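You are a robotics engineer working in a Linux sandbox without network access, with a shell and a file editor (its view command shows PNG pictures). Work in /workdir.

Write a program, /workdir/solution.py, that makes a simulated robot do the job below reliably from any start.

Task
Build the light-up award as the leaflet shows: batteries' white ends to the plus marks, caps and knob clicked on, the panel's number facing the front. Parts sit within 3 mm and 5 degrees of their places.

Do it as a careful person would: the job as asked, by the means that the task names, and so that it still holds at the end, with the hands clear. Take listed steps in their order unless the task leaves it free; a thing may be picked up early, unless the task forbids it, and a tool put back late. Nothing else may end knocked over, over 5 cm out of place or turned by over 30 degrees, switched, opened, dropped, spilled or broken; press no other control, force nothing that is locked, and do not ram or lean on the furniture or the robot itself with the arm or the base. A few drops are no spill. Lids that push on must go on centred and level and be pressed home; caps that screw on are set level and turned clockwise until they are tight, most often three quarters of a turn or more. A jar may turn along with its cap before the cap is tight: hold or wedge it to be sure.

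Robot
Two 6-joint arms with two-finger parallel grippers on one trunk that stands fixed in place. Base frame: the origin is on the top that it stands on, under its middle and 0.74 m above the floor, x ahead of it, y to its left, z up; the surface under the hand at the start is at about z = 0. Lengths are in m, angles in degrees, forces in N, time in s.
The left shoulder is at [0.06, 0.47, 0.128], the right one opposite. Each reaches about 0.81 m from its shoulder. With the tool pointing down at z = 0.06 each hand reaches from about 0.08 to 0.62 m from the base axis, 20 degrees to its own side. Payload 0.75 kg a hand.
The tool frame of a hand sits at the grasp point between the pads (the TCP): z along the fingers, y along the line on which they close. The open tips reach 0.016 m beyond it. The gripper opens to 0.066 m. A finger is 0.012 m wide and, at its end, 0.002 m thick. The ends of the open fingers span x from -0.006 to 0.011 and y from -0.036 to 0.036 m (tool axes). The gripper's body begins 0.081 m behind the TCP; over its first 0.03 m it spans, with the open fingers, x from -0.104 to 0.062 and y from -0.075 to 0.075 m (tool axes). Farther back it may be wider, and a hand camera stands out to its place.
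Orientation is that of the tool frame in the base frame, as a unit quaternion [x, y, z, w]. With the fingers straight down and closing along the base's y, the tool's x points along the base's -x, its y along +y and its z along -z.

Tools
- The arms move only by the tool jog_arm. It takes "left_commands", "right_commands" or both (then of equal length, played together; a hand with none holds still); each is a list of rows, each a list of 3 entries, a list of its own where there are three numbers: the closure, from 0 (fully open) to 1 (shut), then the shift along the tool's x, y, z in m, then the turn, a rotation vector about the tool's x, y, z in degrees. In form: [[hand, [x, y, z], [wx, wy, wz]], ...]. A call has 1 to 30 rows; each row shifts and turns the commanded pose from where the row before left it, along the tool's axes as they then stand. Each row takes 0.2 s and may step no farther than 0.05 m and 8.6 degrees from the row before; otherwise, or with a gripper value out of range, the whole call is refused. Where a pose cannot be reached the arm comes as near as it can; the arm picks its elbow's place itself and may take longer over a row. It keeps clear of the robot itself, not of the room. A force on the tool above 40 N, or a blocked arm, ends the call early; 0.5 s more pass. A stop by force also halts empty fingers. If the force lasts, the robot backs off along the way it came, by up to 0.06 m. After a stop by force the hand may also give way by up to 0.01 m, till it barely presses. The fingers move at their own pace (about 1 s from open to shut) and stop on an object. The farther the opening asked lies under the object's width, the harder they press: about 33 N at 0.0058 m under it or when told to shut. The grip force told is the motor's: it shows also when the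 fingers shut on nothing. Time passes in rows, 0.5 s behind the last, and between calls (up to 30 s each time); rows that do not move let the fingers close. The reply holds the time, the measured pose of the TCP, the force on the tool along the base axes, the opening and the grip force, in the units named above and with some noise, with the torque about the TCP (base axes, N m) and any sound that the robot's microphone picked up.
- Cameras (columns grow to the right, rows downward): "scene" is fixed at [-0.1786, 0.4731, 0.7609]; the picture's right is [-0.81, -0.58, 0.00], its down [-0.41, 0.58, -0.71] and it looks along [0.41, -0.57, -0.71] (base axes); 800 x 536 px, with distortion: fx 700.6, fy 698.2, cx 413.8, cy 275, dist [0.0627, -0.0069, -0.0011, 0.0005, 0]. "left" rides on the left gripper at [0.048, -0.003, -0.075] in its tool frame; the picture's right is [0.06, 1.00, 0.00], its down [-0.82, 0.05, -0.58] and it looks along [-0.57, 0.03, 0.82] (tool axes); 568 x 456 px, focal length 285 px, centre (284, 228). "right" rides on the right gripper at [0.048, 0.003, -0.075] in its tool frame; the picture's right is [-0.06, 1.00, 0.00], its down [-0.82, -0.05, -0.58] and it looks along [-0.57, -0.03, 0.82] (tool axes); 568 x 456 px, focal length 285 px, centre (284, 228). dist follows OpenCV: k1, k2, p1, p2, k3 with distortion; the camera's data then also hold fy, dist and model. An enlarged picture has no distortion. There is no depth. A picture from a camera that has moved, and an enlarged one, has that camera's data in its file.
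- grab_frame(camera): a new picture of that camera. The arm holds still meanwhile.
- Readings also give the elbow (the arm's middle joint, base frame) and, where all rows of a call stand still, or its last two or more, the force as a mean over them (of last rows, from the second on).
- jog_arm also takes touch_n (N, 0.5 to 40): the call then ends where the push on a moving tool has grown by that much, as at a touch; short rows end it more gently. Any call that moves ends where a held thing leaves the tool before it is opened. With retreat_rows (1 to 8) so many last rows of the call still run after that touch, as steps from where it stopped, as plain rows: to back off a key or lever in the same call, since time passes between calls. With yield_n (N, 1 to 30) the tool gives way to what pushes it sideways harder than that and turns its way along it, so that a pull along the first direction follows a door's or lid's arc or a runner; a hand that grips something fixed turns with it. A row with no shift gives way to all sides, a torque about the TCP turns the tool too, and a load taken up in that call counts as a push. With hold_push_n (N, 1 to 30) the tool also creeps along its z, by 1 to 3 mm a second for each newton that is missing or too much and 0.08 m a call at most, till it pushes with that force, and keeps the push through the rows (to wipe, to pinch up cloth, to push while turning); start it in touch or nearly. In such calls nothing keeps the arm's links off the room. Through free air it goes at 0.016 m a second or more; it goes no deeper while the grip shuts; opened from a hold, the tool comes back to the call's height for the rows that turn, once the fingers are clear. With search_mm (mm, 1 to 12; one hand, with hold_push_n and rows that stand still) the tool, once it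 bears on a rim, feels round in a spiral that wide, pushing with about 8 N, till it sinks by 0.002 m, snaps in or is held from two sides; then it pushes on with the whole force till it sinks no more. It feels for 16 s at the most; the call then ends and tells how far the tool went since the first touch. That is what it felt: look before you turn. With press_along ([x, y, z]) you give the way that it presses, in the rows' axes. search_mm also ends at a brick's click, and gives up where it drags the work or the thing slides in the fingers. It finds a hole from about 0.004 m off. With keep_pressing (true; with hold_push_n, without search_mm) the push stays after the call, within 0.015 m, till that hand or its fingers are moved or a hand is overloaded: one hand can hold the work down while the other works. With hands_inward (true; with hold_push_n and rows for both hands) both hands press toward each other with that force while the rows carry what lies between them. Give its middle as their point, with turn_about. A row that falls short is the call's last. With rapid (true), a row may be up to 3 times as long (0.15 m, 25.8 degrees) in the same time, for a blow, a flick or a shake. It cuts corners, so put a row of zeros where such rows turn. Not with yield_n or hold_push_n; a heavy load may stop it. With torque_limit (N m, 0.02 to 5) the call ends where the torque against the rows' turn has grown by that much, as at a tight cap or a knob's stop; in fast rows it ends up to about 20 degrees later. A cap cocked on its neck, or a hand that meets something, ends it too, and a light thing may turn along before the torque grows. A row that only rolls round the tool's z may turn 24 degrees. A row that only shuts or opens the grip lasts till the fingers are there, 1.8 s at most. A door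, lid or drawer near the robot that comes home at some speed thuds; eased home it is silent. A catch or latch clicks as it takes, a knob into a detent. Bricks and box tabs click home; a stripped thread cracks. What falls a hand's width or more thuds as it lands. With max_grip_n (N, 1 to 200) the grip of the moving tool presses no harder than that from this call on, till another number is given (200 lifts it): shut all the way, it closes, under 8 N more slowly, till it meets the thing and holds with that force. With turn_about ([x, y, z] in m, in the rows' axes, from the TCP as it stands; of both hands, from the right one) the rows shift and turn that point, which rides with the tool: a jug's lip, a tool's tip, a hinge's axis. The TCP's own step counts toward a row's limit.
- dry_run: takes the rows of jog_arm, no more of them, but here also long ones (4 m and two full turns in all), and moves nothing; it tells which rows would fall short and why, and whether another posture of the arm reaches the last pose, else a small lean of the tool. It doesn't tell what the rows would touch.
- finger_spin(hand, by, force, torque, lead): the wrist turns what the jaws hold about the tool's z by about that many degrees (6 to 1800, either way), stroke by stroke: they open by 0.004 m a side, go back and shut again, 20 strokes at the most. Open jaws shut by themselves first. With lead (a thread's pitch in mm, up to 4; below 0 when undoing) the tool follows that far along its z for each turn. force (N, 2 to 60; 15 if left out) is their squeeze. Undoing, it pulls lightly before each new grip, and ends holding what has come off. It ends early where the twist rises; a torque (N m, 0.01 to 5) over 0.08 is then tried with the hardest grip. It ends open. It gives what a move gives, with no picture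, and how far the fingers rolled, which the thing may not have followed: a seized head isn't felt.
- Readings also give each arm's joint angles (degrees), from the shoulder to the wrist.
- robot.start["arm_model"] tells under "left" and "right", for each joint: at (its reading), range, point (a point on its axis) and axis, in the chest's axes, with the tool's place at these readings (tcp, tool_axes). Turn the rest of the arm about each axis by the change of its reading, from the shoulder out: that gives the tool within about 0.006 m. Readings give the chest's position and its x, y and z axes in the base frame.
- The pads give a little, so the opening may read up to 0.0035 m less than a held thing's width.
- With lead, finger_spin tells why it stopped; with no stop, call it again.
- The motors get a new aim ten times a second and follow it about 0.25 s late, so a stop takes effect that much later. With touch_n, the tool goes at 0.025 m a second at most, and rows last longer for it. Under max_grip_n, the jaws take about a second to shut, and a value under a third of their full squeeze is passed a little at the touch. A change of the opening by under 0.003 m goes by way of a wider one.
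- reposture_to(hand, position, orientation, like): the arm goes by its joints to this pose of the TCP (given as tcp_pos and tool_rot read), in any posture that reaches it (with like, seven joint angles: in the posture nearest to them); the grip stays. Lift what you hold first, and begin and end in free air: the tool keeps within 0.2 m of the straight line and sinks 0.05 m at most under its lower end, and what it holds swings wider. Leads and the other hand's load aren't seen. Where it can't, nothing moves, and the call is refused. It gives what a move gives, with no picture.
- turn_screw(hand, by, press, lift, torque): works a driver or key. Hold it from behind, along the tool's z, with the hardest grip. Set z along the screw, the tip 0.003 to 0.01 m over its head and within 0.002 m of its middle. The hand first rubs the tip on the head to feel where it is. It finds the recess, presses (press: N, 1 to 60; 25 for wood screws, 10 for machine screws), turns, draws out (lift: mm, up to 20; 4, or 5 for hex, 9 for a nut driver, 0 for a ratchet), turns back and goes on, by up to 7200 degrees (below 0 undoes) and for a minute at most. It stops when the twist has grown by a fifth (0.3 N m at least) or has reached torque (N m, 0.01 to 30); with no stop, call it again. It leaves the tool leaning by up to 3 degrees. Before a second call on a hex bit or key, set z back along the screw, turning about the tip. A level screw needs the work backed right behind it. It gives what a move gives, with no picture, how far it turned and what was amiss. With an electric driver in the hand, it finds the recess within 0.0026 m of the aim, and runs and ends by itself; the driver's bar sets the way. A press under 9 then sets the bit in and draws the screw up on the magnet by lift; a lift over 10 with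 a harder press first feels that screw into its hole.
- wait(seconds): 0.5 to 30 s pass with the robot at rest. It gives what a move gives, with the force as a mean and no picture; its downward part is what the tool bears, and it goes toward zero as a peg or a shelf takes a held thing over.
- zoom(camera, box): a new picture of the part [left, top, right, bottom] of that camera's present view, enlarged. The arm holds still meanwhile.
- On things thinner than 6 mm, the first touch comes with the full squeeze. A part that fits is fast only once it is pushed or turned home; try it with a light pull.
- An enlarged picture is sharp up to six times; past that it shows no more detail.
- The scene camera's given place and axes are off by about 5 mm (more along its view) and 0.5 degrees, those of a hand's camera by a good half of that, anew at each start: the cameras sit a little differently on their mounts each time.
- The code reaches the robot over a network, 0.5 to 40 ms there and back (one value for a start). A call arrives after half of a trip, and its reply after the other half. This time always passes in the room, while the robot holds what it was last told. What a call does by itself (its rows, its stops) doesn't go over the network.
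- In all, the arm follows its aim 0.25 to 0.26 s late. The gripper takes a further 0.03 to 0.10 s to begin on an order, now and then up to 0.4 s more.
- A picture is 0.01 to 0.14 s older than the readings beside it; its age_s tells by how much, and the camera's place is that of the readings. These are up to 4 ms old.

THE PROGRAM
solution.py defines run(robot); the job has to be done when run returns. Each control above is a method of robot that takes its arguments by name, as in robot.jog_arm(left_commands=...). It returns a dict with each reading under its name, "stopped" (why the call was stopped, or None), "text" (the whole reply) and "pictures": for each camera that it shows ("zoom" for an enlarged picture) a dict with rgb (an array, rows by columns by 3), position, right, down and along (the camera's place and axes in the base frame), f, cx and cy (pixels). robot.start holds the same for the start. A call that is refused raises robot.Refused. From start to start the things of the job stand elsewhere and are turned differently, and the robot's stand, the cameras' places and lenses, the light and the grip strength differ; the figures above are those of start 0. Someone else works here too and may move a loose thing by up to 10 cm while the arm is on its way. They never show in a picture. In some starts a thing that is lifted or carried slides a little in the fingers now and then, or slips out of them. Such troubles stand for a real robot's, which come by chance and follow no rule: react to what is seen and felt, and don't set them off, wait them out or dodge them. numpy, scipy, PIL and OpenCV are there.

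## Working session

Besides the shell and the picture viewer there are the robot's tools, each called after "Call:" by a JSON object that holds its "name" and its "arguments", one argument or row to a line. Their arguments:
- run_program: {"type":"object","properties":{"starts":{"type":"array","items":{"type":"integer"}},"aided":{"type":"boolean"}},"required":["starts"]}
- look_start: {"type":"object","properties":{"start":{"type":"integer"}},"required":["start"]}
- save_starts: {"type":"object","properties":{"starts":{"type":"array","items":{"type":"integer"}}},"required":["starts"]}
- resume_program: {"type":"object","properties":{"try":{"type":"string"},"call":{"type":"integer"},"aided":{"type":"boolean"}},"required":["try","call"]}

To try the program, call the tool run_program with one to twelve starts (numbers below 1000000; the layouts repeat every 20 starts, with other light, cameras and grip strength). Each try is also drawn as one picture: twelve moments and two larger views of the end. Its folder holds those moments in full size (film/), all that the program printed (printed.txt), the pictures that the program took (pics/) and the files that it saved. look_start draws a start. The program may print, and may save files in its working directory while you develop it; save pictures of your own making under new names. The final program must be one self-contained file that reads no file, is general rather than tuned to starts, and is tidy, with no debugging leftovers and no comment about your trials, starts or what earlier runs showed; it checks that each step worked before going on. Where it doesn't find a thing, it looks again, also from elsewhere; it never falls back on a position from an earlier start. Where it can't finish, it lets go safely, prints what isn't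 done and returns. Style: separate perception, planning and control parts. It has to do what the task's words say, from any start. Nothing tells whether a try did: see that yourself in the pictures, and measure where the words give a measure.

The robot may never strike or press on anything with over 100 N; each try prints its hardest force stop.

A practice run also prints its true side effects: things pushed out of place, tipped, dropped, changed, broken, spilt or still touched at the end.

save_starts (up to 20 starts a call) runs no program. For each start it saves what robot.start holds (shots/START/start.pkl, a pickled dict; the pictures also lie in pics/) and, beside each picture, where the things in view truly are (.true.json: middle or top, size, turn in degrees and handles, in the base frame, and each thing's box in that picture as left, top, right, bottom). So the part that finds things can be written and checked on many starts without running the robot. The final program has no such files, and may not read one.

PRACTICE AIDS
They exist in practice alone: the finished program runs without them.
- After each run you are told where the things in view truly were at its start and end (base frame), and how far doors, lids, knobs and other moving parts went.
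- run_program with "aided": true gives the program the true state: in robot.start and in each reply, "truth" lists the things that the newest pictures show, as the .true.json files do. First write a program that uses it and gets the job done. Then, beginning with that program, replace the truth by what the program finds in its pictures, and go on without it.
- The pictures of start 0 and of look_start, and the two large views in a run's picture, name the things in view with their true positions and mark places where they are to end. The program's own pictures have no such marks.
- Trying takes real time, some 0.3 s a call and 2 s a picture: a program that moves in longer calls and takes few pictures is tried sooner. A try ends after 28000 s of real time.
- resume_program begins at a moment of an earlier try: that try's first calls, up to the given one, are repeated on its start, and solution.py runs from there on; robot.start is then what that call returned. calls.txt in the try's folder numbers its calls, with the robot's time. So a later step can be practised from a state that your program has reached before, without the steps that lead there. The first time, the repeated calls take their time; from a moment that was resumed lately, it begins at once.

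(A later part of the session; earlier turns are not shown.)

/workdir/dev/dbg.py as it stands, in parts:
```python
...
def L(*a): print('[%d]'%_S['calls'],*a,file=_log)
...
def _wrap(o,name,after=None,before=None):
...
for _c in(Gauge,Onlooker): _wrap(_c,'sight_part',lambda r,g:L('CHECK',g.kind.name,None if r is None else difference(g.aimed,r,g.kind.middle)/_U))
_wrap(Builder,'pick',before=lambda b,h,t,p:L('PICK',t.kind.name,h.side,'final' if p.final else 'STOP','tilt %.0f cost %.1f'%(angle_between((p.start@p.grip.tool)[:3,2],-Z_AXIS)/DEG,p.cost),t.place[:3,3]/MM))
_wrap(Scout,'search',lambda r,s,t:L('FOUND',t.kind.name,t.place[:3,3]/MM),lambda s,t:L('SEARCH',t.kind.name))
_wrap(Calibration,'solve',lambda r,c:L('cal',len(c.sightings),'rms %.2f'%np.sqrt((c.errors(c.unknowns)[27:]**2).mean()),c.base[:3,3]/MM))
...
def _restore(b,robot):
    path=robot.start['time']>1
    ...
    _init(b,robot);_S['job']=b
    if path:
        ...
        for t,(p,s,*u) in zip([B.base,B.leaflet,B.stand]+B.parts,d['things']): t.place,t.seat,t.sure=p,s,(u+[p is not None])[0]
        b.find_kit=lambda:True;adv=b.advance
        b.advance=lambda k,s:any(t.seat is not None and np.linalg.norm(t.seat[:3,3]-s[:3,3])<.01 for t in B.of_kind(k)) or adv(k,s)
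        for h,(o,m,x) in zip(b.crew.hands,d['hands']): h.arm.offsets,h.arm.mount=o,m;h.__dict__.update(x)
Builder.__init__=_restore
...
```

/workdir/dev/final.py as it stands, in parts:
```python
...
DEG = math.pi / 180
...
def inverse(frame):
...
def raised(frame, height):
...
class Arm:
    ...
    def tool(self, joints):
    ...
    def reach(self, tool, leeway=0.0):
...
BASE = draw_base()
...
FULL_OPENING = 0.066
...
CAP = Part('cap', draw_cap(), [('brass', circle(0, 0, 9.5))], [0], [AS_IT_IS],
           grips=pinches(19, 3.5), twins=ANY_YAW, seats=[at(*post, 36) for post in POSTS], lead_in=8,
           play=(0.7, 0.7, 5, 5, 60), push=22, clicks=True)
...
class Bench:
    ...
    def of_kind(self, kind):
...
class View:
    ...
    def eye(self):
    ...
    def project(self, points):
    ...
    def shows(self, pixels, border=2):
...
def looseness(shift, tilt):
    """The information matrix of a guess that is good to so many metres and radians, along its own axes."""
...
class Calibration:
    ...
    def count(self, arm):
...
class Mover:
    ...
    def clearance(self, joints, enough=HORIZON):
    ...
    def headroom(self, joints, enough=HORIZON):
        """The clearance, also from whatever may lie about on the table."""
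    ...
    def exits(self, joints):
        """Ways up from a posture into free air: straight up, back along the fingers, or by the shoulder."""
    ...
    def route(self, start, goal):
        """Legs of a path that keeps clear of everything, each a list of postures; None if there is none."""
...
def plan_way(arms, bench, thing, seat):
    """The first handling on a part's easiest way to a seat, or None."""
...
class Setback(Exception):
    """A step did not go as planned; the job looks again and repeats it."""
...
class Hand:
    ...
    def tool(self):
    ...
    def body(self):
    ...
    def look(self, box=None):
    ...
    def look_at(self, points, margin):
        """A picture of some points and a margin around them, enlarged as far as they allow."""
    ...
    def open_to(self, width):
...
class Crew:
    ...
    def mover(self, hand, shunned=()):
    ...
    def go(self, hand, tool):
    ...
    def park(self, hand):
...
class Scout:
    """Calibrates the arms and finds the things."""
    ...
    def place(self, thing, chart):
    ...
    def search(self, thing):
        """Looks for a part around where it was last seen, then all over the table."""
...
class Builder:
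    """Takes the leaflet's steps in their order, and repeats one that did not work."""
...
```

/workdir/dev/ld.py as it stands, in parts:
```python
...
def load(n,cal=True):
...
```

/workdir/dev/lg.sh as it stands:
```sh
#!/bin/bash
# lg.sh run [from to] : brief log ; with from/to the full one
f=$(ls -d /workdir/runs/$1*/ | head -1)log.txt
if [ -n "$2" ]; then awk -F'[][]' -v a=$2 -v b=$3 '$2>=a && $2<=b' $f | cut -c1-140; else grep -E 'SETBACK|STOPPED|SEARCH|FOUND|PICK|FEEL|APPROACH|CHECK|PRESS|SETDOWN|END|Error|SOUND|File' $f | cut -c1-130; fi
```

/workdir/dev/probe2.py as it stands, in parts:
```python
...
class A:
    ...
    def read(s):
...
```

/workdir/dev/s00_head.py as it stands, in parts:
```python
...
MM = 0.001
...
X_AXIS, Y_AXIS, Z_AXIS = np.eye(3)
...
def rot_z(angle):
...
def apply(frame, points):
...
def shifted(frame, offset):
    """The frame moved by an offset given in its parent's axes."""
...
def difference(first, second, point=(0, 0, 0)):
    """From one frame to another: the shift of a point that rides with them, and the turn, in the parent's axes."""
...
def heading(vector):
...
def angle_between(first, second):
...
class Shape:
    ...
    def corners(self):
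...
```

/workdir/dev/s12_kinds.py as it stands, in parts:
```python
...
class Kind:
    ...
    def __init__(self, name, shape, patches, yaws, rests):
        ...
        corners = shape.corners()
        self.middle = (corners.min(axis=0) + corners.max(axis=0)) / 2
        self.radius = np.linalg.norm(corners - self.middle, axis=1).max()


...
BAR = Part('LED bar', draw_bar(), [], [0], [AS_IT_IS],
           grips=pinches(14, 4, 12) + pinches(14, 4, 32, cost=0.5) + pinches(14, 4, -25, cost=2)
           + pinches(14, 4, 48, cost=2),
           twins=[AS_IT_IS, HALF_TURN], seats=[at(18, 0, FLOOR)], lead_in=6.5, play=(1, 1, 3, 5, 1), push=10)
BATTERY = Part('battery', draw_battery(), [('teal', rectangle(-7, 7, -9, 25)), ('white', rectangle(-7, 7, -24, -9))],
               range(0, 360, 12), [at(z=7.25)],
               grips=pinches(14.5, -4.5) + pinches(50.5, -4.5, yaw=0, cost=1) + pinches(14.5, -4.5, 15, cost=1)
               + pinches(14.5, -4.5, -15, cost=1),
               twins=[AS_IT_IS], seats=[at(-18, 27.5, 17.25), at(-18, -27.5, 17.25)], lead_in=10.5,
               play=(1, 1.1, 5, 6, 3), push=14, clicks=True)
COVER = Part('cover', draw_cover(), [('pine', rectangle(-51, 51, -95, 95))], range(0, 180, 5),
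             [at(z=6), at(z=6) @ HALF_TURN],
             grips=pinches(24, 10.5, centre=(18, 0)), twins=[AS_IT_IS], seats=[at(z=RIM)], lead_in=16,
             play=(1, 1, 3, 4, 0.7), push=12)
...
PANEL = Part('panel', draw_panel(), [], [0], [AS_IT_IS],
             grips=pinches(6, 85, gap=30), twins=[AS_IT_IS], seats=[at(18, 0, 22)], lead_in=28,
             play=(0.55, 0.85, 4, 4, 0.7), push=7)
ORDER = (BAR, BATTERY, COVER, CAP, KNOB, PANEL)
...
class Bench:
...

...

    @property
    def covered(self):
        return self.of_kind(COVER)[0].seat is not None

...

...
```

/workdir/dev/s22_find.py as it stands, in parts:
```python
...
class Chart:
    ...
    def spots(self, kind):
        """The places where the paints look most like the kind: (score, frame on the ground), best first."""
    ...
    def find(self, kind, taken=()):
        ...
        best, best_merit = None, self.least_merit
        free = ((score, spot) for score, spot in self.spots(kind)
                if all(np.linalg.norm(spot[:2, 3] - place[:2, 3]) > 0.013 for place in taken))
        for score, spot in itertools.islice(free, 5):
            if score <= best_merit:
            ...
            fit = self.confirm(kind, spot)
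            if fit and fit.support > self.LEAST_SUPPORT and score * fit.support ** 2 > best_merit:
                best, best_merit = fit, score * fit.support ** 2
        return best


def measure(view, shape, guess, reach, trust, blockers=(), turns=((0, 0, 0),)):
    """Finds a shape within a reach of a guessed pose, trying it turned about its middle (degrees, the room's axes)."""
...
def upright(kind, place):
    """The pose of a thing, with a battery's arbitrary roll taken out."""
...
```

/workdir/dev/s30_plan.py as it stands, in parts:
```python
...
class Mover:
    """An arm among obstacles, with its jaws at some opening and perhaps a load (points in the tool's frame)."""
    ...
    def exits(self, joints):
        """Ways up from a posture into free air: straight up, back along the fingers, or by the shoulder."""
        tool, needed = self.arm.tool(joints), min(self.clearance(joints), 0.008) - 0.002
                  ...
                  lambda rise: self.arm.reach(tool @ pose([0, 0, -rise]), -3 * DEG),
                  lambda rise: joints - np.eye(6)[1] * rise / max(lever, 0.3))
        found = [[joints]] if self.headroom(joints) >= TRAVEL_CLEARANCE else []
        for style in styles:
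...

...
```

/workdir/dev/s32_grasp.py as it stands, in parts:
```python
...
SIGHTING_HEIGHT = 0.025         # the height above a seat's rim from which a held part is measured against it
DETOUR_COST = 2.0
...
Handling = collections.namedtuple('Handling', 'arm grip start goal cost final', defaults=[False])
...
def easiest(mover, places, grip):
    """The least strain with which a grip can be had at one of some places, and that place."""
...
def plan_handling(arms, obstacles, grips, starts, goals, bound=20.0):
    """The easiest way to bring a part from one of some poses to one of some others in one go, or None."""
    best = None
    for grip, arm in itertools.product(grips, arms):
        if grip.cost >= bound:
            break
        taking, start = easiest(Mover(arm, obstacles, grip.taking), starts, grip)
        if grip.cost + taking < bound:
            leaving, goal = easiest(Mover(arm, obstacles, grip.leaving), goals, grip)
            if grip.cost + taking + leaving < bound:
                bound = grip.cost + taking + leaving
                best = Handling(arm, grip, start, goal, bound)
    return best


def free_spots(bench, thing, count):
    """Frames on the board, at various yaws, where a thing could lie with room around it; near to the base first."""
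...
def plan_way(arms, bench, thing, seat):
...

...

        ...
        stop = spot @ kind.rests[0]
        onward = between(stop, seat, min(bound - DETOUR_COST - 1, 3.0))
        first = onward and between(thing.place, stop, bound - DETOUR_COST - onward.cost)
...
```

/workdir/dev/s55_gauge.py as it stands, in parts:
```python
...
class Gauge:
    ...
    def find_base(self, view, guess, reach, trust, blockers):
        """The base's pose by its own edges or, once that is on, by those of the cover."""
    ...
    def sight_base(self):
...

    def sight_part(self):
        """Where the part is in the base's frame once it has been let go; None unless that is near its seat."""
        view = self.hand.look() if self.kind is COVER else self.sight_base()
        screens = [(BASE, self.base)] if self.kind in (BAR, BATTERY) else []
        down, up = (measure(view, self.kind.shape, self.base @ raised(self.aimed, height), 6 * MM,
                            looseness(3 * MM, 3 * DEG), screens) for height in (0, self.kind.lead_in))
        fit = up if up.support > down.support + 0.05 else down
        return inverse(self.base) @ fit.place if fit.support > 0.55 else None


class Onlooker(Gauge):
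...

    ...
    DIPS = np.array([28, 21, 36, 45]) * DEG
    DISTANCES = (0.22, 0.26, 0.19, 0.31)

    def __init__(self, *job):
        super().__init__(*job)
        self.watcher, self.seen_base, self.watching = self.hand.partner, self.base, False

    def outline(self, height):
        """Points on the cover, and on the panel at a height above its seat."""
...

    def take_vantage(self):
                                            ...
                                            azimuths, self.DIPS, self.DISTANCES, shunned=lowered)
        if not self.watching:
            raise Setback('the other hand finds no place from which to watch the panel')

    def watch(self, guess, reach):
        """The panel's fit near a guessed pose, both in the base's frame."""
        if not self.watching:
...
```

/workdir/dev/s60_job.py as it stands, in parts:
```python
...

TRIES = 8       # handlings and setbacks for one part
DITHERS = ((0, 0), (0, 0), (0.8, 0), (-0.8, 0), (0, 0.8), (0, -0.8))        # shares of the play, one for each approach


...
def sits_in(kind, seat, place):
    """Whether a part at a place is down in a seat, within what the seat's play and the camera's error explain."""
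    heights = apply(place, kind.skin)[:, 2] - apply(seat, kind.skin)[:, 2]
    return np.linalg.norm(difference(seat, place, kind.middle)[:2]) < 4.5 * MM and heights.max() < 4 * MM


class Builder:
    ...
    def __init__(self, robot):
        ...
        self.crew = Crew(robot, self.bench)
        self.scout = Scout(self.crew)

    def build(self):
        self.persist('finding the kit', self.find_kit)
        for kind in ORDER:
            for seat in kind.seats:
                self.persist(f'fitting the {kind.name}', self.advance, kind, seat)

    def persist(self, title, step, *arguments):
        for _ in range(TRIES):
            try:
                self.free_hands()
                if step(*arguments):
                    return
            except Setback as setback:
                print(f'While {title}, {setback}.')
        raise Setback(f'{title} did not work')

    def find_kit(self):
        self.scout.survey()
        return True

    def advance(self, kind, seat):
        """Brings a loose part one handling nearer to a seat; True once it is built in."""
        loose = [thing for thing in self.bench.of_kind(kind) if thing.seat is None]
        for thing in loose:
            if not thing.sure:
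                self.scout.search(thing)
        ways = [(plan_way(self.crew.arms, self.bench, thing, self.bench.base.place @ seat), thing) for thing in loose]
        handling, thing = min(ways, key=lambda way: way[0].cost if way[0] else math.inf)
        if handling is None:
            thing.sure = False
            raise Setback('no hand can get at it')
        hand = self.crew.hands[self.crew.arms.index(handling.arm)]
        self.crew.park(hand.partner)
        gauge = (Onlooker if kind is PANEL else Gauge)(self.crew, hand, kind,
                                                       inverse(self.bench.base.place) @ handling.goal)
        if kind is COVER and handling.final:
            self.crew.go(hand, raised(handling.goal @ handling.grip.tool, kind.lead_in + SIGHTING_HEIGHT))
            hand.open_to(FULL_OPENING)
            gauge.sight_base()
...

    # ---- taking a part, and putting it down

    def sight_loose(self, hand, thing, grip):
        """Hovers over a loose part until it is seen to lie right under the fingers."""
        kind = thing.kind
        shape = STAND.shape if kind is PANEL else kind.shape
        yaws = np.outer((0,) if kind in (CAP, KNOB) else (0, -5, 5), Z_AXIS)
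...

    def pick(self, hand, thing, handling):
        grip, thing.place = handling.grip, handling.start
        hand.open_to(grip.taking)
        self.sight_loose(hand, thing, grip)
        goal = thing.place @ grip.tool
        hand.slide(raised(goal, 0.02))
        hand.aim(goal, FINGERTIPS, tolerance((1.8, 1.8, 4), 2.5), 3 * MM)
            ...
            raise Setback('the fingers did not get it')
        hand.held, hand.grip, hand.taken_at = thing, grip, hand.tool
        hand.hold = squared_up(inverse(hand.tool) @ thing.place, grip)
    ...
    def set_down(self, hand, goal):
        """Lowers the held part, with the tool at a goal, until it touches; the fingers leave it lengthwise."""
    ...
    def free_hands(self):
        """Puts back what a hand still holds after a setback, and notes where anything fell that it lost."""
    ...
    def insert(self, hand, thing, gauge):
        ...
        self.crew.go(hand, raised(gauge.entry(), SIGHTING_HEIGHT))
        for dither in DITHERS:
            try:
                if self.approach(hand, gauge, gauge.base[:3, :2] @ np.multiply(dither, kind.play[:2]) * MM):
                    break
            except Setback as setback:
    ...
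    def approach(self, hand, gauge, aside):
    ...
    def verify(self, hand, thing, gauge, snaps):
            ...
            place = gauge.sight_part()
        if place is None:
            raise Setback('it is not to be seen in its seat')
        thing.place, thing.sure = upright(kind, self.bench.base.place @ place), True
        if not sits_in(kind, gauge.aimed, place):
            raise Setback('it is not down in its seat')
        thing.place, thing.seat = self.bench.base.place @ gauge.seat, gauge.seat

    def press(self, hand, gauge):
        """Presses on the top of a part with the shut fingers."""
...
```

```bash
cd /workdir/dev; cat s10_kit.py | sed -n 1,200p; sed -n 1,48p s11_parts.py
```

```text
# ======================================================================================================================
# The kit and the hand, drawn in millimetres
# The base's frame stands under its middle: x to the back, y to the left, z up.
# ======================================================================================================================

BOARD_TOP = 0.015
RIM, FLOOR = 28, 6
POSTS = ((18, 81), (18, -81))
SHAFT = (-28, -81)
PINS = ((POSTS[0], 3.95, 43.7), (POSTS[1], 3.95, 43.7), (SHAFT, 2.97, 44.7))       # centre, radius, top
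BOARD = (-140, 180, -420, 420)
LED_PITCH, LED_LEVEL = 14, 15.9
STAND_DEPTH = 22
LEAFLET_LEAN = 27 * DEG
UPRIGHT_FACE = np.array([[0, 0, -1], [-1, 0, 0], [0, 1, 0]], float)     # seen from the front: right, up, hither


def draw_pin(shape, centre, radius, top, foot, foot_weight=1.0):
    shape.ring(circle(*centre, radius - 0.85, 16), top, weight=2)
    shape.ring(circle(*centre, radius, 16), foot, facing=-1, weight=foot_weight)
    shape.uprights(circle(*centre, radius), foot, top - 0.8)
    shape.solid(circle(*centre, radius, 8), foot, top - 0.8)
    return shape


def draw_base():
    shape, top = Shape(2.5), RIM - 0.5
    outline, cavity = rounded(-50.9, 50.9, -94.9, 94.9, 8), rounded(-41.1, 41.1, -68.1, 68.1, 4)
    shape.ring(outline, top)
    shape.ring(outline, 0, facing=-1, weight=0.5)
    shape.uprights(outline, 0, top)
    shape.ring(cavity, top, pocket=True)
    shape.ring(cavity, FLOOR, pocket=True, weight=0.5)
    shape.solid(rectangle(-45, 45, -90, 90), 0, FLOOR)
    for pin in PINS:
        draw_pin(shape, *pin, foot=top)
    cross = np.vstack([np.array([(1.4, 1.4), (1.4, 5), (-1.4, 5)]) @ rot_z(-quarter * math.pi / 2)[:2, :2]
                       for quarter in range(4)])
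    bracket = np.array([(11.8, 48.1), (11.8, 66.8), (-11.8, 66.8), (-11.8, 48.1), (-7.9, 48.1), (-7.9, 60.9),
                        (7.9, 60.9), (7.9, 48.1)])
    for side in (-1, 1):
        shape.solid(rectangle(41.1 * side, 50.9 * side, -88, 88), 0, top)
        end = rounded(-50.9, 50.9, *sorted((68.1 * side, 94.9 * side)), 8)
        shape.solid(end[[0, 5, 6, 11, 12, 17, 18, 23]], 0, top)
        shape.solid(rectangle(-50.9, 50.9, 68.1 * side, 80 * side), 0, top)
        bay = 27.5 * side
        shape.ring(rectangle(-1.4, 1.4, bay + 10, bay + 20), FLOOR, weight=2)
        shape.ring(cross + [0, bay - 15], FLOOR, weight=2)
        shape.ring(bracket * side + [18, 0], 12.5)
        shape.ring(bracket * side + [18, 0], FLOOR, facing=-1, weight=0.5)
        shape.solid(rectangle(6.2, 29.8, 60.9 * side, 66.8 * side), FLOOR, 12.5)
        for x in (6.2, 25.9):
            shape.solid(rectangle(x, x + 3.9, 48.1 * side, 66.8 * side), FLOOR, 12.5)
        for y in (bay - 17, bay + 17):
            shape.prism(rectangle(-25.1, -10.9, y - 2.9, y + 2.9), FLOOR, 9.6, weight=0.5, foot=0)
            for x in (-28.55, -10.25):
                shape.prism(rectangle(x, x + 2.8, y - 2.9, y + 2.9), FLOOR, 17.2, foot=0.5)
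        shape.prism(rectangle(*sorted((52.4 * side, 61.9 * side)), -71.1, 71.1), 0, 9, weight=0.15)
        shape.prism(rectangle(-38, 38, *sorted((96.4 * side, 105.9 * side))), 0, 9, weight=0.15)
    for y in (-55, 0, 55):
        shape.prism(rectangle(-22.9, -13.1, y - 1, y + 1), FLOOR, 20.4, foot=0)
    return shape


BASE = draw_base()
PIN_SHAPES = [draw_pin(Shape(0.6), *pin, foot=36, foot_weight=0) for pin in PINS]       # what sticks out of the cover


def draw_bar():
    shape = Shape(2)
    shape.prism(rectangle(-6.8, 6.8, -59.8, 59.8), 0.6, 13.4, weight=0.6, foot=0.5)
    shape.prism(rectangle(-6.1, 6.1, -58.8, 58.8), 13.4, 15.85, weight=0.6, foot=0)
    for y in np.arange(-3.5, 4) * LED_PITCH:
        shape.ring(rectangle(-2, 2, y - 2, y + 2), LED_LEVEL, weight=1.5)
    return shape


def draw_rod():
    """The bar's outline, whichever way up it lies."""
    shape = Shape(2)
    shape.prism(rectangle(-7.3, 7.3, -59.8, 59.8), 0.3, 14.8, foot=0.5)
    return shape


def draw_battery():
    """Its white end, with the nub, points toward -y."""
    shape, lying = Shape(1.2), rot_x(math.pi / 2)
    shape.lathe([(6.7, -25.25), (7.2, -24.75), (7.25, 8.6), (7.25, 23.25), (6.75, 23.75)], (0, 2, 4), frame=lying)
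    shape.lathe([(2.7, 23.75), (2.7, 25.25)], (1,), weights=(0.5, 0.5), frame=lying, sides=12)
    return shape


def draw_cover():
    shape = Shape(2.5)
    shape.prism(rounded(-50.95, 50.95, -94.9, 94.9, 8), 0.4, 7.95)
    shape.prism(rounded(6.1, 29.9, -59.9, 59.9, 4), 7.95, 21.9, foot=0.5)
    shape.ring(rectangle(14.44, 21.56, -50.85, 50.85), 21.9, pocket=True, weight=1.5)
    for centre, radius in ((POSTS[0], 4.8), (POSTS[1], 4.8), (SHAFT, 4.2)):
        shape.ring(circle(*centre, radius, 16), 7.95, pocket=True, weight=2)
    return shape


def draw_cap():
    shape = Shape(1)
    shape.lathe([(9.52, 0), (9.52, 10), (8.06, 12.85)], sharp=(0, 2))
    return shape


def draw_knob():
    shape = Shape(1)
    shape.lathe([(11.35, 0), (11.35, 14.5), (10.08, 16.2)], sharp=(0, 2), weights=(0.5, 0.5, 1.5))
    return shape
```

```bash
cd /workdir/dev; ./lg.sh 025_start143 246 262; cat s05_kin.py; ls ../runs/025_start143/*.pkl
```

```text
[246]   fit#34 cover sup 0.94 n 348 d [ 0.7  1.  -0.5 -0.2  0.1 -0. ] sd [0.05 0.12 0.13]
[246]   fit#35 cover sup 0.94 n 344 d [  0.7   1.  -16.5  -0.2   0.1  -0. ] sd [0.05 0.13 0.13]
[246] CHECK cover [ 0.74  1.04 -0.5  -0.23  0.09 -0.05]
[246] INSTALL cap [18. 81. 36.] cpu 27
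[248]     r follow [ 267.2 -472.1  281.5] b -9.2 w 32.4
[248] PICK cap left final tilt 10 cost 0.5 [179.27 -92.58  15.  ]
[249]     l open_to [266.3 474.5 280.1] b -7.6 w 33.1
[252]     l follow [173.6 -90.   77.1] b 0.0 w 33.1
[253]   fit#36 cap sup 0.84 n 130 d [0.1 0.  1.2 0.9 0.2 1. ] sd [0.04 0.06 0.21]
[254]     l follow [174.7 -87.7  54.8] b 0.3 w 33.1
[255]     l follow [174.8 -87.5  39.2] b 0.6 w 33.1
[255]   aimed [ 0.24 -1.58  0.07 -0.32 -0.12 -0.16]
[256]     l sink [175.1 -87.6  38. ] b 0.7 w 33.1
[257]     l sink [174.9 -85.4  33.1] b -4.4 w 33.1
[258]     l shut [174.9 -85.5  33. ] b -2.1 w 17.3
[259]     l follow [175.  -82.9  50.1] b -7.9 w 17.3 part [-80.3 -86.4  18.2]
[260]   fit#37 cap sup 0.93 n 106 d [ 0.8  0.3  0.3 -0.6  0.4  0. ] sd [0.06 0.07 0.2 ]
[260]   hold [ 5.94 -0.75 17.57] up [ 9.15 -0.73]
[260] SETBACK the left arm finds no free way
[261]     l still_holds [175.2 -83.3  50.9] b -7.7 w 17.3 part [-79.3 -86.5  19.4]
[261] SETDOWN
[262]     l follow [175.2 -83.8  52.9] b -8.1 w 17.3 part [-79.3 -87.1  21.4]


class Arm:
    """One arm's joints (waist, shoulder, elbow, forearm roll, wrist pitch, wrist roll; signed as the right arm's),
    and its calibration: what to add to the joints' readings, and where the camera sits on the tool."""

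    UPPER_ARM = np.array([0.0595, 0.0, 0.3])
    FOREARM = 0.3
    WRIST = 0.1997
    LOWEST = np.array([-170, -100, 14, -170, -100, -170]) * DEG
    HIGHEST = np.array([170, 66, 170, 170, 122, 170]) * DEG

    def __init__(self, side, start):
        self.side = side
        self.signs = np.array([-1, 1, 1, -1, 1, -1]) if side == 'left' else np.ones(6)
        self.shoulder = np.array(start['arm_model'][side]['point'][1]) + np.round(start['chest position'], 3)
        self.offsets = np.zeros(6)
        self.mount = np.eye(4)

    def from_reading(self, angles):
        return np.delete(angles, 2) * DEG * self.signs

    def chain(self, joints):
        """Where each joint is, where its axis points, and the tool's pose."""
        waist = rot_z(joints[0])
        upper = waist @ rot_y(joints[1])
        fore = upper @ rot_y(joints[2])
        rolled = fore @ rot_z(joints[3])
        tool = rolled @ rot_y(joints[4]) @ rot_z(joints[5])
        elbow = self.shoulder + upper @ self.UPPER_ARM
        wrist = elbow + fore[:, 2] * self.FOREARM
        points = np.array([self.shoulder, self.shoulder, elbow, wrist, wrist, wrist])
        axes = np.array([Z_AXIS, waist[:, 1], waist[:, 1], fore[:, 2], rolled[:, 1], tool[:, 2]])
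        return points, axes, pose(wrist + tool[:, 2] * self.WRIST, tool)

    def tool(self, joints):
        return self.chain(joints)[2]

    def rates(self, joints, point=(0, 0, 0)):
        """How a point that rides with the tool shifts, and how the tool turns, for a unit turn of each joint."""
        points, axes, tool = self.chain(joints)
        return np.vstack([np.cross(axes, apply(tool, point) - points).T, axes.T])

    def refined(self, joints, tool, trust):
        """Joint angles corrected to agree with a reading of the tool's pose."""
        rates = self.rates(joints)
        weighted = rates.T @ trust
        return joints + np.linalg.solve(weighted @ rates + np.eye(6) / (0.04 * DEG) ** 2,
                                        weighted @ difference(self.tool(joints), tool))

    def solve(self, tool):
        """The elbow-up joints for a tool pose, or None where the arm is too short; limits are not looked at."""
        wrist = tool[:3, 3] - tool[:3, 2] * self.WRIST - self.shoulder
        upper, crank = np.linalg.norm(self.UPPER_ARM), math.atan2(self.UPPER_ARM[0], self.UPPER_ARM[2])
        cosine = (wrist @ wrist - upper ** 2 - self.FOREARM ** 2) / (2 * upper * self.FOREARM)
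        if abs(cosine) > 1:
            return None
        bend = math.acos(cosine)
        lean = (math.atan2(math.hypot(*wrist[:2]), wrist[2])
                - math.atan2(self.FOREARM * math.sin(bend), upper + self.FOREARM * cosine))
        hand = (rot_z(heading(wrist)) @ rot_y(lean + bend)).T @ tool[:3, :3]
        return np.array([heading(wrist), lean - crank, bend + crank, heading(hand[:, 2]),
                         math.acos(np.clip(hand[2, 2], -1, 1)), math.atan2(hand[2, 1], -hand[2, 0])])

    def leeway(self, joints):
        """How far the joint nearest to a limit is from it; below zero where the pose is out of reach."""
        if joints is None:
            return -1.0
        read = joints - self.offsets
        straight_wrist, straight_elbow = read[4] - 20 * DEG, read[2] - 26 * DEG
        return min((read - self.LOWEST).min(), (self.HIGHEST - read).min(), straight_wrist, straight_elbow)

    def reach(self, tool, leeway=0.0):
        joints = self.solve(tool)
        return joints if self.leeway(joints) >= leeway else None
../runs/025_start143/hist.pkl
../runs/025_start143/snap_117.pkl
../runs/025_start143/snap_156.pkl
../runs/025_start143/snap_195.pkl
../runs/025_start143/snap_246.pkl
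../runs/025_start143/snap_271.pkl
../runs/025_start143/snap_272.pkl
../runs/025_start143/snap_273.pkl
../runs/025_start143/snap_274.pkl
../runs/025_start143/snap_275.pkl
../runs/025_start143/snap_276.pkl
../runs/025_start143/snap_277.pkl
../runs/025_start143/snap_79.pkl
```

```bash
cd /workdir/dev; cat >> ld.py <<'E'
for f in('s32_grasp','s40_hand','s50_crew','s55_gauge','s60_job'): exec(open(f'/workdir/dev/{f}.py').read())
def lsnap(run,call):
    d=pickle.load(open(f'/workdir/runs/{run}/snap_{call}.pkl','rb'))
    class R: start=d['start']
    b=Builder(R());B=b.bench;B.casts=d['casts']
    for t,(p,s,u) in zip([B.base,B.leaflet,B.stand]+B.parts,d['things']): t.place,t.seat,t.sure=p,s,u
    for h,(o,m,x) in zip(b.crew.hands,d['hands']): h.arm.offsets,h.arm.mount=o,m;h.__dict__.update(x)
    b.H={h[0]:h for h in pickle.load(open(f'/workdir/runs/{run}/hist.pkl','rb'))}
    return b
E
cat > /tmp/a.py <<'E'
exec(open('/workdir/dev/ld.py').read())
b=lsnap('025_start143',246);B=b.bench;l,r=b.crew.hands
r.reading=b.H[248][4];l.reading=b.H[259][4];l.width=.0173
t=B.of_kind(CAP)[0];print([x.place[:3,3] for x in B.of_kind(CAP)])
t=min(B.of_kind(CAP),key=lambda t:abs(t.place[1,3]+.09))
h=plan_way(b.crew.arms,B,t,B.base.place@CAP.seats[0])
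l.held=t;l.hold=inverse(h.grip.tool);m=b.crew.mover(l)
g=l.arm.reach(raised(h.goal@h.grip.tool,.033),-2*DEG)
print(l.joints/DEG,g/DEG,m.headroom(l.joints),m.clearance(l.joints),m.headroom(g),len(m.exits(l.joints)),len(m.exits(g)))
for e in m.exits(l.joints): print(len(e),l.arm.tool(e[-1])[:3,3])
for e in m.exits(g): print(len(e),l.arm.tool(e[-1])[:3,3])
print(m.route(l.joints,g) is not None)
for k in range(8):
    j=l.arm.reach(raised(l.tool,k*.015),-3*DEG);print(k,None if j is None else (j/DEG,m.clearance(j)))
E
python3 /tmp/a.py
```

```text
[array([ 0.18, -0.09,  0.01]), array([ 0.2 , -0.24,  0.01])]
[-80.39  43.93  56.63   6.31  74.21 142.13] [ -55.96   17.05   91.76   -9.76   67.1  -112.41] 0.0024167551173436795 0.010955566314677923 0.019100000000000006 1 24
17 [ 0.17 -0.07  0.29]
2 [0.28 0.08 0.12]
3 [0.28 0.08 0.13]
4 [0.28 0.08 0.15]
6 [0.28 0.08 0.18]
8 [0.28 0.08 0.21]
11 [0.28 0.08 0.25]
14 [0.28 0.08 0.3 ]
17 [0.28 0.08 0.34]
2 [0.28 0.09 0.12]
3 [0.29 0.09 0.13]
4 [0.29 0.09 0.15]
6 [0.29 0.1  0.18]
8 [0.29 0.1  0.21]
11 [0.3  0.11 0.25]
14 [0.3  0.11 0.3 ]
17 [0.3  0.12 0.34]
2 [0.28 0.08 0.12]
3 [0.28 0.08 0.13]
4 [0.28 0.08 0.15]
6 [0.28 0.09 0.18]
8 [0.28 0.09 0.21]
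11 [0.27 0.1  0.25]
14 [0.26 0.11 0.29]
17 [0.25 0.13 0.34]
False
0 (array([-80.39,  43.93,  56.63,   6.31,  74.21, 142.13]), np.float64(0.010955566314677923))
1 (array([-80.39,  43.27,  54.93,   6.24,  76.55, 142.39]), np.float64(0.014860837349075357))
2 (array([-80.39,  42.77,  52.97,   6.18,  79.  , 142.67]), np.float64(0.014860837349075364))
3 (array([-80.39,  42.44,  50.71,   6.13,  81.58, 142.95]), np.float64(0.014860837349075378))
4 (array([-80.39,  42.3 ,  48.09,   6.1 ,  84.32, 143.25]), np.float64(0.014860837349075357))
5 (array([-80.39,  42.39,  45.06,   6.08,  87.24, 143.56]), np.float64(0.014860837349075357))
6 (array([-80.39,  42.77,  41.49,   6.07,  90.41, 143.9 ]), np.float64(0.014860837349075322))
7 (array([-80.39,  43.55,  37.17,   6.08,  93.93, 144.27]), np.float64(0.014860837349075378))
```

```bash
cd /workdir/dev; ./lg.sh 024_start126 322 330; ./lg.sh 025_start150 311 319; grep -n -B2 -A3 "left the tool" ../runs/025_start150/calls.txt | cut -c1-300; cat ../runs/025_start150/printed.txt | tail -5
```

```text
[322]     r sink [ 287.8 -162.5   37.4] b -2.7 w 32.3
[323]     r sink [ 287.2 -163.    34.4] b -4.7 w 32.3
[324]     r shut [ 287.7 -163.3   34.4] b -1.9 w 17.4
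[325]     r follow [ 287.  -164.5   58.2] b -9.8 w 17.4 part [-80.7 -66.4  24.2]
[326]   fit#52 cap sup 0.90 n 87 d [-0.4  0.3 -0.2  0.5  0.6  0.1] sd [0.07 0.11 0.2 ]
[326]   hold [ 2.95  0.43 19.29] up [-0.12 -0.64]
[327] NEWKEY stopped in row 8 (right hand) the held thing left the tool; the commanded pose is now the measured one
[327] STOPPED stopped in row 8 (right hand): the held thing left the tool; the commanded pose is now the measured one
[327] SETBACK the right arm stopped: stopped in row 8 (right hand): the held thing left the tool; the commanded pose is now the measured one
[328]     r still_holds [ 299.3 -147.9   91.9] b -2.6 w 0.0 part [-68.9 -49.1  57.7]
[329]     r open_to [ 299.4 -148.    91.9] b -4.5 w 33.0
[329] INSTALL cap [18. 81. 36.] cpu 41
[329] SEARCH cap
[330]     r follow [ 299.  -149.3  124.3] b -8.9 w 33.0
[311]     r sink [ 292.9 -340.1   36.7] b -4.0 w 33.6
[312]     r sink [ 291.9 -340.7   34.6] b -5.5 w 33.6
[313]     r shut [ 291.9 -340.8   34.6] b -5.8 w 18.0
[314]     r follow [ 290.9 -341.1   60.4] b -11.9 w 18.0 part [ -65.3 -239.7   25.2]
[315]   fit#50 cap sup 0.96 n 92 d [-0.3  0.3  0.1  0.1  0.3  0. ] sd [0.06 0.1  0.19]
[315]   hold [ 2.82  0.41 20.09] up [ 0.4  -0.25]
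[316] NEWKEY stopped in row 15 (right hand) the held thing left the tool; the commanded pose is now the measured one
[316] STOPPED stopped in row 15 (right hand): the held thing left the tool; the commanded pose is now the measured one
[316] SETBACK the right arm stopped: stopped in row 15 (right hand): the held thing left the tool; the commanded pose is now the measured on
[317]     r still_holds [ 348.1 -254.1   98.5] b -4.4 w 0.0 part [  -9.1 -153.1   63.5]
[318]     r open_to [ 348.3 -254.8   98.2] b -3.8 w 32.8
[318] INSTALL cap [ 18. -81.  36.] cpu 30
[318] SEARCH cap
[319]     r follow [ 347.6 -256.6  134.1] b -9.7 w 32.8
While fitting the LED bar, it is no longer where it was seen.
While fitting the cap, the right arm stopped: stopped in row 15 (right hand): the held thing left the tool; the commanded pose is now the measured one.
The award is built.
```

```bash
cd /workdir/dev; grep -h ' hold \[' ../runs/024*/log.txt ../runs/025*/log.txt | wc -l; for r in ../runs/024* ../runs/025*; do echo $r $(grep -B1 ' hold \[' $r/log.txt | grep fit# | awk '{gsub(/\[ +/,"[");print}' | python3 -c "
import sys,re
for l in sys.stdin:
    d=[float(x) for x in re.search(r' d \[(.*?)\]',l)[1].split()]
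    if max(map(abs,d[:3]))>2 or max(map(abs,d[3:]))>3.5: print(l.split()[0],l.split()[2],d,end='; ')
"); done
```

```text
285
../runs/024_start120
../runs/024_start126 [426] knob [-0.3, -0.2, -2.5, 0.5, -0.3, -0.1];
../runs/025_start141
../runs/025_start142
../runs/025_start143
../runs/025_start144 [200] battery [0.1, 0.9, 0.5, 15.3, 0.3, 0.4]; [246] battery [-0.6, 4.8, 0.9, -22.7, 0.1, -0.4];
../runs/025_start145
../runs/025_start147
../runs/025_start148
../runs/025_start149
../runs/025_start150
../runs/025_start151 [167] battery [-0.6, -0.3, -3.4, 4.9, 5.9, 0.3];
```

```bash
cd /workdir/dev; python3 - <<'E'
def sub(f,a,b):
    s=open(f).read();assert s.count(a)==1,(f,a,s.count(a));open(f,'w').write(s.replace(a,b))
# duplicates
sub('s12_kinds.py',"""        self.middle = (corners.min(axis=0) + corners.max(axis=0)) / 2
        self.radius = np.linalg.norm(corners - self.middle, axis=1).max()
""","""        self.middle, self.size = (corners.min(axis=0) + corners.max(axis=0)) / 2, np.ptp(corners, axis=0)
        self.radius = np.linalg.norm(corners - self.middle, axis=1).max()

    def overlaps(self, place, others):
        \"\"\"Whether the middle of such a thing lies within the outline of one at any of some other places.\"\"\"
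        apart = [np.abs(apply(inverse(other) @ place, self.middle) - self.middle) for other in others]
        return any((offset < self.size / 2 + 2 * MM)[:2].all() for offset in apart)
""")
sub('s22_find.py',"""        free = ((score, spot) for score, spot in self.spots(kind)
                if all(np.linalg.norm(spot[:2, 3] - place[:2, 3]) > 0.013 for place in taken))
""","""        free = ((score, spot) for score, spot in self.spots(kind) if not kind.overlaps(spot, taken))
""")
sub('s22_find.py',"""            if fit and fit.support > self.LEAST_SUPPORT and score * fit.support ** 2 > best_merit:
                best, best_merit = fit, score * fit.support ** 2
""","""            if fit is None or fit.support < self.LEAST_SUPPORT or kind.overlaps(fit.place, taken):
                continue
            if score * fit.support ** 2 > best_merit:
                best, best_merit = fit, score * fit.support ** 2
""")
# exits
sub('s30_plan.py',"""straight up, back along the fingers, or by the shoulder.""","""straight up, back along the fingers, by the shoulder, or aslant.""")
sub('s30_plan.py',"""                  lambda rise: joints - np.eye(6)[1] * rise / max(lever, 0.3))
""","""                  lambda rise: joints - np.eye(6)[1] * rise / max(lever, 0.3),
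                  lambda rise: self.arm.reach(shifted(tool, [0.4 * rise, 0, rise]), -3 * DEG),
                  lambda rise: self.arm.reach(shifted(tool, [-0.4 * rise, 0, rise]), -3 * DEG))
""")
# surcharges
sub('s32_grasp.py','''    """The easiest way to bring a part from one of some poses to one of some others in one go, or None."""
    best = None
    for grip, arm in itertools.product(grips, arms):
        if grip.cost >= bound:
            break
        taking, start = easiest(Mover(arm, obstacles, grip.taking), starts, grip)
        if grip.cost + taking < bound:
            leaving, goal = easiest(Mover(arm, obstacles, grip.leaving), goals, grip)
            if grip.cost + taking + leaving < bound:
                bound = grip.cost + taking + leaving
                best = Handling(arm, grip, start, goal, bound)
    return best
''','''    """The easiest way to bring a part from one of some poses to one of some others in one go, or None.
    The arms come each with a surcharge for using it."""
    best = None
    for grip, arm in itertools.product(grips, arms):
        cost = grip.cost + arms[arm]
        if cost >= bound:
            continue
        taking, start = easiest(Mover(arm, obstacles, grip.taking), starts, grip)
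        if cost + taking < bound:
            leaving, goal = easiest(Mover(arm, obstacles, grip.leaving), goals, grip)
            if cost + taking + leaving < bound:
                bound = cost + taking + leaving
                best = Handling(arm, grip, start, goal, bound)
    return best
''')
sub('s32_grasp.py',"min(bound - DETOUR_COST - 1, 3.0))","min(bound - DETOUR_COST - 1, 3 + max(arms.values())))")
# watcher
sub('s55_gauge.py','''        if not self.watching:
            self.take_vantage()
        view = self.watcher.look_at(self.outline(guess[2, 3] - self.seat[2, 3]), 0.02)
        self.seen_base = self.find_base(view, self.seen_base, 0.012, looseness(8 * MM, 1.5 * DEG), self.hand.body())
''','''        doubt = self.SLIDING
        if not self.watching:
            self.take_vantage()
            doubt = self.ARRIVING
        view = self.watcher.look_at(self.outline(guess[2, 3] - self.seat[2, 3]), 0.02)
        self.seen_base = self.find_base(view, self.seen_base, *doubt, self.hand.body())
''')
sub('s55_gauge.py','''    DISTANCES = (0.22, 0.26, 0.19, 0.31)
''','''    DISTANCES = (0.22, 0.26, 0.19, 0.31)
    # How far off the cover may be, and the trust in its pose: seen from a new vantage, and again from the same.
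    ARRIVING = 12 * MM, looseness(8 * MM, 1.5 * DEG)
    SLIDING = 4 * MM, looseness(np.array([1, 1, 0.02]) * MM, np.array([0.02, 0.02, 0.5]) * DEG)
''')
sub('s55_gauge.py','''    def sight_part(self):
        """Where the part is in the base's frame once it has been let go; None unless that is near its seat."""
        view = self.hand.look() if self.kind is COVER else self.sight_base()
        screens = [(BASE, self.base)] if self.kind in (BAR, BATTERY) else []
        down, up = (measure(view, self.kind.shape, self.base @ raised(self.aimed, height), 6 * MM,
                            looseness(3 * MM, 3 * DEG), screens) for height in (0, self.kind.lead_in))
        fit = up if up.support > down.support + 0.05 else down
        return inverse(self.base) @ fit.place if fit.support > 0.55 else None
''','''    def find_part(self, view, kind, seat):
        """Where a part is that should be in a seat, both in the base's frame; None unless it is near there."""
        screens = [(BASE, self.base)] if kind in (BAR, BATTERY) else []
        down, up = (measure(view, kind.shape, self.base @ raised(seat, height), 6 * MM, looseness(3 * MM, 3 * DEG),
                            screens) for height in (0, kind.lead_in))
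        fit = up if up.support > down.support + 0.05 else down
        return upright(kind, inverse(self.base) @ fit.place) if fit.support > 0.55 else None

    def sight_part(self):
        """Where the part is once it has been let go."""
        return self.find_part(self.hand.look() if self.kind is COVER else self.sight_base(), self.kind, self.aimed)
''')
# job
sub('s60_job.py','''TRIES = 8       # handlings and setbacks for one part
DITHERS = ((0, 0), (0, 0), (0.8, 0), (-0.8, 0), (0, 0.8), (0, -0.8))        # shares of the play, one for each approach
''','''TRIES = 10              # handlings and setbacks for one seat
REPEAT_COST = 1.5       # the surcharge on a hand for each try that it has had at a part, after the first
DITHERS = ((0, 0), (0.7, 0), (-0.7, 0), (0, 0), (0, 0.6), (0, -0.6))    # mm along and across the jaws, by approach
''')
sub('s60_job.py','''    heights = apply(place, kind.skin)[:, 2] - apply(seat, kind.skin)[:, 2]
    return np.linalg.norm(difference(seat, place, kind.middle)[:2]) < 4.5 * MM and heights.max() < 4 * MM
''','''    if place is None:
        return False
    miss = min((difference(seat @ twin, place, kind.middle) for twin in kind.twins), key=lambda miss: abs(miss[5]))
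    height = (apply(place, kind.skin)[:, 2] - apply(seat, kind.skin)[:, 2]).max()
    return np.linalg.norm(miss[:2]) < 4.5 * MM and abs(miss[5]) < 10 * DEG and height < 4 * MM
''')
s=open('s60_job.py').read()
a=s.index("        self.scout = Scout(self.crew)\n");b=s.index("    # ---- taking a part, and putting it down")
s=s[:a]+'''        self.scout = Scout(self.crew)
        self.uses = collections.Counter()       # of each arm, since the last part was built in

    def build(self):
        if not any(self.attempt('finding the kit', self.scout.survey) for _ in range(3)):
            raise Setback('the kit was not found')
        tries = collections.Counter()
        while self.bench.open_seats():
            kind, index = step = self.bench.open_seats()[0]
            tries[step] += 1
            if tries[step] > TRIES:
                raise Setback(f'fitting the {kind.name} did not work')
            self.attempt(f'fitting the {kind.name}', self.advance, kind, kind.seats[index])

    def attempt(self, title, step, *arguments):
        try:
            self.free_hands()
            step(*arguments)
        except Setback as setback:
            print(f'While {title}, {setback}.')
            return False
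        return True

    def choose(self, kind, seat):
        """The loose part that is easiest to bring to a seat, and the first handling on its way."""
        loose = [thing for thing in self.bench.of_kind(kind) if thing.seat is None]
        for thing in loose:
            if not thing.sure:
                self.scout.search(thing)
        arms = {arm: REPEAT_COST * max(self.uses[arm] - 1, 0) for arm in self.crew.arms}
        ways = [(thing, plan_way(arms, self.bench, thing, self.bench.base.place @ seat)) for thing in loose]
        thing, handling = min(ways, key=lambda way: way[1].cost if way[1] else math.inf)
        if handling is None:
            thing.sure = False
            raise Setback('no hand can get at it')
        self.uses[handling.arm] += 1
        return thing, handling

    def advance(self, kind, seat):
        """Brings a loose part one handling nearer to a seat."""
        thing, handling = self.choose(kind, seat)
        hand = self.crew.hands[self.crew.arms.index(handling.arm)]
        self.crew.park(hand.partner)
        gauge = (Onlooker if kind is PANEL else Gauge)(self.crew, hand, kind,
                                                       inverse(self.bench.base.place) @ handling.goal)
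        if kind is COVER and handling.final and not sits_in(kind, handling.goal, thing.place):
            self.look_inside(hand, gauge, handling.goal @ handling.grip.tool)
        hand.grip, thing.place = handling.grip, handling.start
        self.sight_loose(hand, thing)
        if handling.final and sits_in(kind, handling.goal, thing.place):
            self.verify(hand, thing, gauge, hand.snaps)
        elif handling.final:
            self.pick(hand, thing)
            self.insert(hand, thing, gauge)
        else:
            self.pick(hand, thing)
            self.set_down(hand, handling.goal @ inverse(hand.hold))

    def look_inside(self, hand, gauge, tool):
        """Sights the base from above the pose at which the cover will hide it, and checks what is built into it."""
        self.crew.go(hand, raised(tool, COVER.lead_in + SIGHTING_HEIGHT))
        hand.open_to(FULL_OPENING)
        view = gauge.sight_base()
        for thing in self.bench.parts:
            if thing.seat is not None and view.shows(view.project(apply(gauge.base @ thing.seat, thing.kind.skin))).mean() > 0.6:
                if not sits_in(thing.kind, thing.seat, gauge.find_part(view, thing.kind, thing.seat)):
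                    thing.seat, thing.sure = None, False
                    raise Setback(f'the {thing.kind.name} under it is not in its seat')

'''+s[b:]
open('s60_job.py','w').write(s)
sub('s60_job.py','''    def sight_loose(self, hand, thing, grip):
        """Hovers over a loose part until it is seen to lie right under the fingers."""
        kind = thing.kind
''','''    def sight_loose(self, hand, thing):
        """Hovers over a loose part until it is seen to lie right under the fingers."""
        kind, grip = thing.kind, hand.grip
        hand.open_to(grip.taking)
''')
sub('s60_job.py','''    def pick(self, hand, thing, handling):
        grip, thing.place = handling.grip, handling.start
        hand.open_to(grip.taking)
        self.sight_loose(hand, thing, grip)
        goal = thing.place @ grip.tool
''','''    def pick(self, hand, thing):
        grip = hand.grip
        goal = thing.place @ grip.tool
''')
sub('s60_job.py',"hand.held, hand.grip, hand.taken_at = thing, grip, hand.tool","hand.held, hand.taken_at = thing, hand.tool")
sub('s60_job.py','''        for dither in DITHERS:
            try:
                if self.approach(hand, gauge, gauge.base[:3, :2] @ np.multiply(dither, kind.play[:2]) * MM):
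''','''        for dither in DITHERS:
            try:
                if self.approach(hand, gauge, rot_z(heading(hand.tool[:3, 0]))[:, :2] @ dither * MM):
''')
sub('s60_job.py',"thing.place, thing.sure = upright(kind, self.bench.base.place @ place), True","thing.place, thing.sure = self.bench.base.place @ place, True")
sub('s60_job.py',"""        thing.place, thing.seat = self.bench.base.place @ gauge.seat, gauge.seat
""","""        thing.place, thing.seat = self.bench.base.place @ gauge.seat, gauge.seat
        self.uses.clear()
""")
sub('s12_kinds.py','''    @property
    def covered(self):''','''    def open_seats(self):
        """The kind and the number of each seat that is still empty, in the leaflet's order."""
        filled = [thing.seat[:3, 3] for thing in self.parts if thing.seat is not None]
        return [(kind, index) for kind in ORDER for index, seat in enumerate(kind.seats)
                if not any(np.allclose(seat[:3, 3], position, atol=1 * MM) for position in filled)]

    @property
    def covered(self):''')
# dbg
sub('dbg.py',"""_wrap(Builder,'pick',before=lambda b,h,t,p:L('PICK',t.kind.name,h.side,'final' if p.final else 'STOP','tilt %.0f cost %.1f'%(angle_between((p.start@p.grip.tool)[:3,2],-Z_AXIS)/DEG,p.cost),t.place[:3,3]/MM))
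""","""_wrap(Builder,'choose',lambda r,*a:(lambda t,p:L('PICK',t.kind.name,p.arm.side,'final' if p.final else 'STOP','tilt %.0f cost %.1f'%(angle_between((p.start@p.grip.tool)[:3,2],-Z_AXIS)/DEG,p.cost),t.place[:3,3]/MM))(*r))
_wrap(Gauge,'find_part',lambda r,g,v,k,s:k is not g.kind and L('INSIDE',k.name,None if r is None else difference(s,r,k.middle)/_U))
""")
sub('dbg.py',"""        b.find_kit=lambda:True;adv=b.advance
        b.advance=lambda k,s:any(t.seat is not None and np.linalg.norm(t.seat[:3,3]-s[:3,3])<.01 for t in B.of_kind(k)) or adv(k,s)
""","""        b.scout.survey=lambda:True
""")
E
sed -i 's/SETDOWN|END/SETDOWN|INSIDE|END/' lg.sh; cat s00_head.py | grep -n "^def \|^class \|^import\|^from"; cat t32.py; ./mk.sh
```

```text
9:import collections
10:import contextlib
11:import copy
12:import itertools
13:import math
15:import cv2
16:import numpy as np
17:from scipy.optimize import least_squares
18:from scipy.spatial import ConvexHull
19:from scipy.spatial.transform import Rotation
32:def turn(vector):
37:def turn_vector(rotation):
41:def rot_x(angle):
45:def rot_y(angle):
49:def rot_z(angle):
53:def pose(position=(0, 0, 0), rotation=None):
61:def inverse(frame):
65:def apply(frame, points):
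69:def shifted(frame, offset):
74:def raised(frame, height):
78:def stepped(frame, step):
83:def step_between(first, second):
88:def difference(first, second, point=(0, 0, 0)):
93:def blend(first, second, share):
97:def unit(vector):
102:def heading(vector):
106:def wrapped(angle):
110:def angle_between(first, second):
114:def turn_onto(first, second):
119:def rectangle(x0, x1, y0, y1):
123:def circle(x, y, radius, sides=24):
128:def rounded(x0, x1, y0, y1, radius):
135:class Solid:
175:class Shape:
exec(open('/workdir/dev/ld.py').read())
for f in('s32_grasp','s40_hand','s50_crew','s55_gauge'): exec(open(f'/workdir/dev/{f}.py').read())
import json,sys
class FR:
    def __init__(s,S): s.start=S
def bench_of(n):
    S=pickle.load(open(f'/workdir/shots/{n}/start.pkl','rb'))
    T={}
    for c in('scene','left','right'):
        j=json.load(open(f'/workdir/shots/{n}/pics/000_{c}.true.json'));j=j if isinstance(j,list) else j.get('things',j.get('truth'))
        for t in j: T[(t['name'],tuple(t['centre']))]=t
    T=list(T.values());c=([t['centre'] for t in T if t['name']=='light base']+[np.array(t['centre'])-[.135,.25,0] for t in T if t['name']=='engraved panel']+[np.array(t['centre'])-[.02,0,0] for t in T if t['name']=='light kit board'])[0];bd=[c[0]+.02,c[1],0];T.append(dict(name='light kit board',centre=bd,yaw=0))
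    L=dict(truth=T,base=pose([bd[0]-.02,bd[1],.015]));G=truth_guesses(L);b=Bench();b.base.place=L['base']
    b.leaflet.place=pose([bd[0]+.195,bd[1],0]);b.stand.place=shifted(b.base.place,[.135,.25,0]);b.parts[-1].place=b.stand.place
    for _,k,g in G:
        if k is LEAFLET: b.leaflet.place=g[0]
        for t in b.parts:
            if t.kind is k and t.place is None: t.place=g[0];break
    crew=Crew(FR(S),b)
    for h in crew.hands:
        h.follow=lambda *legs,h=h:setattr(h,'reading',legs[-1][-1]);h.open_to=lambda w,h=h:setattr(h,'width',w)
    return crew,b
def show(h): return '%s%s%d/%.1f'%('' if h.final else '*%d'%(h.grip.width*1e3),h.arm.side[0],round(angle_between((h.start@h.grip.tool)[:3,2],-Z_AXIS)/DEG),h.cost) if h else 'NONE'
if __name__=='__main__':
  for n in range(int(sys.argv[1]),20,2):
    try: crew,b=bench_of(n)
    except IndexError: print(n,'skip');continue
    print(n,end=': ');t0=time.time()
    for h in crew.hands: crew.park(h)
    for k in ORDER:
        for t,seat in zip(b.of_kind(k),k.seats):
            goal=b.base.place@seat
            if t.place is None: print('?',end=' | ');continue
            for fl in([AS_IT_IS,HALF_TURN] if k in(BATTERY,COVER) or t.place[2,2]<.7 else [AS_IT_IS]):
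                t.place=t.place@fl if t.place[2,2]>.7 else pose(apply(t.place,BAR.middle))@fl@pose(-apply(t.place,BAR.middle))@t.place
                h=plan_way(crew.arms,b,t,goal);print(show(h),end=' ')
                if h:
                    hd=crew.hands[crew.arms.index(h.arm)];hd.width=h.grip.taking
                    try:
                        crew.park(hd.partner);crew.go(hd,raised(h.start@h.grip.tool,HOVER));hd.reading=hd.arm.solve(raised(h.start@h.grip.tool,HOVER if k is PANEL else .025));hd.held,hd.hold,hd.width=t,inverse(h.grip.tool),h.grip.width
                        crew.go(hd,raised(h.goal@h.grip.tool,.025+k.lead_in*h.final))
                        if k is PANEL:
                            o=Onlooker(crew,hd,k,seat);o.take_vantage();c=o.watcher.tool@o.watcher.arm.mount;r=apply(goal,[0,0,.07])-c[:3,3]
                            print('[az %.0f dip %.0f d %.2f]'%(heading(r)/DEG,-math.asin(unit(r)[2])/DEG,np.linalg.norm(r)),b.base.place[:2,3],end='')
                    except Setback as e: print('!!',e,end=' ')
                    hd.held=None;hd.width=h.grip.leaving
            print(end='| ');t.place=goal;t.seat=seat
    print('%.0fs'%(time.time()-t0),flush=True)
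2301 dev/final.py
```

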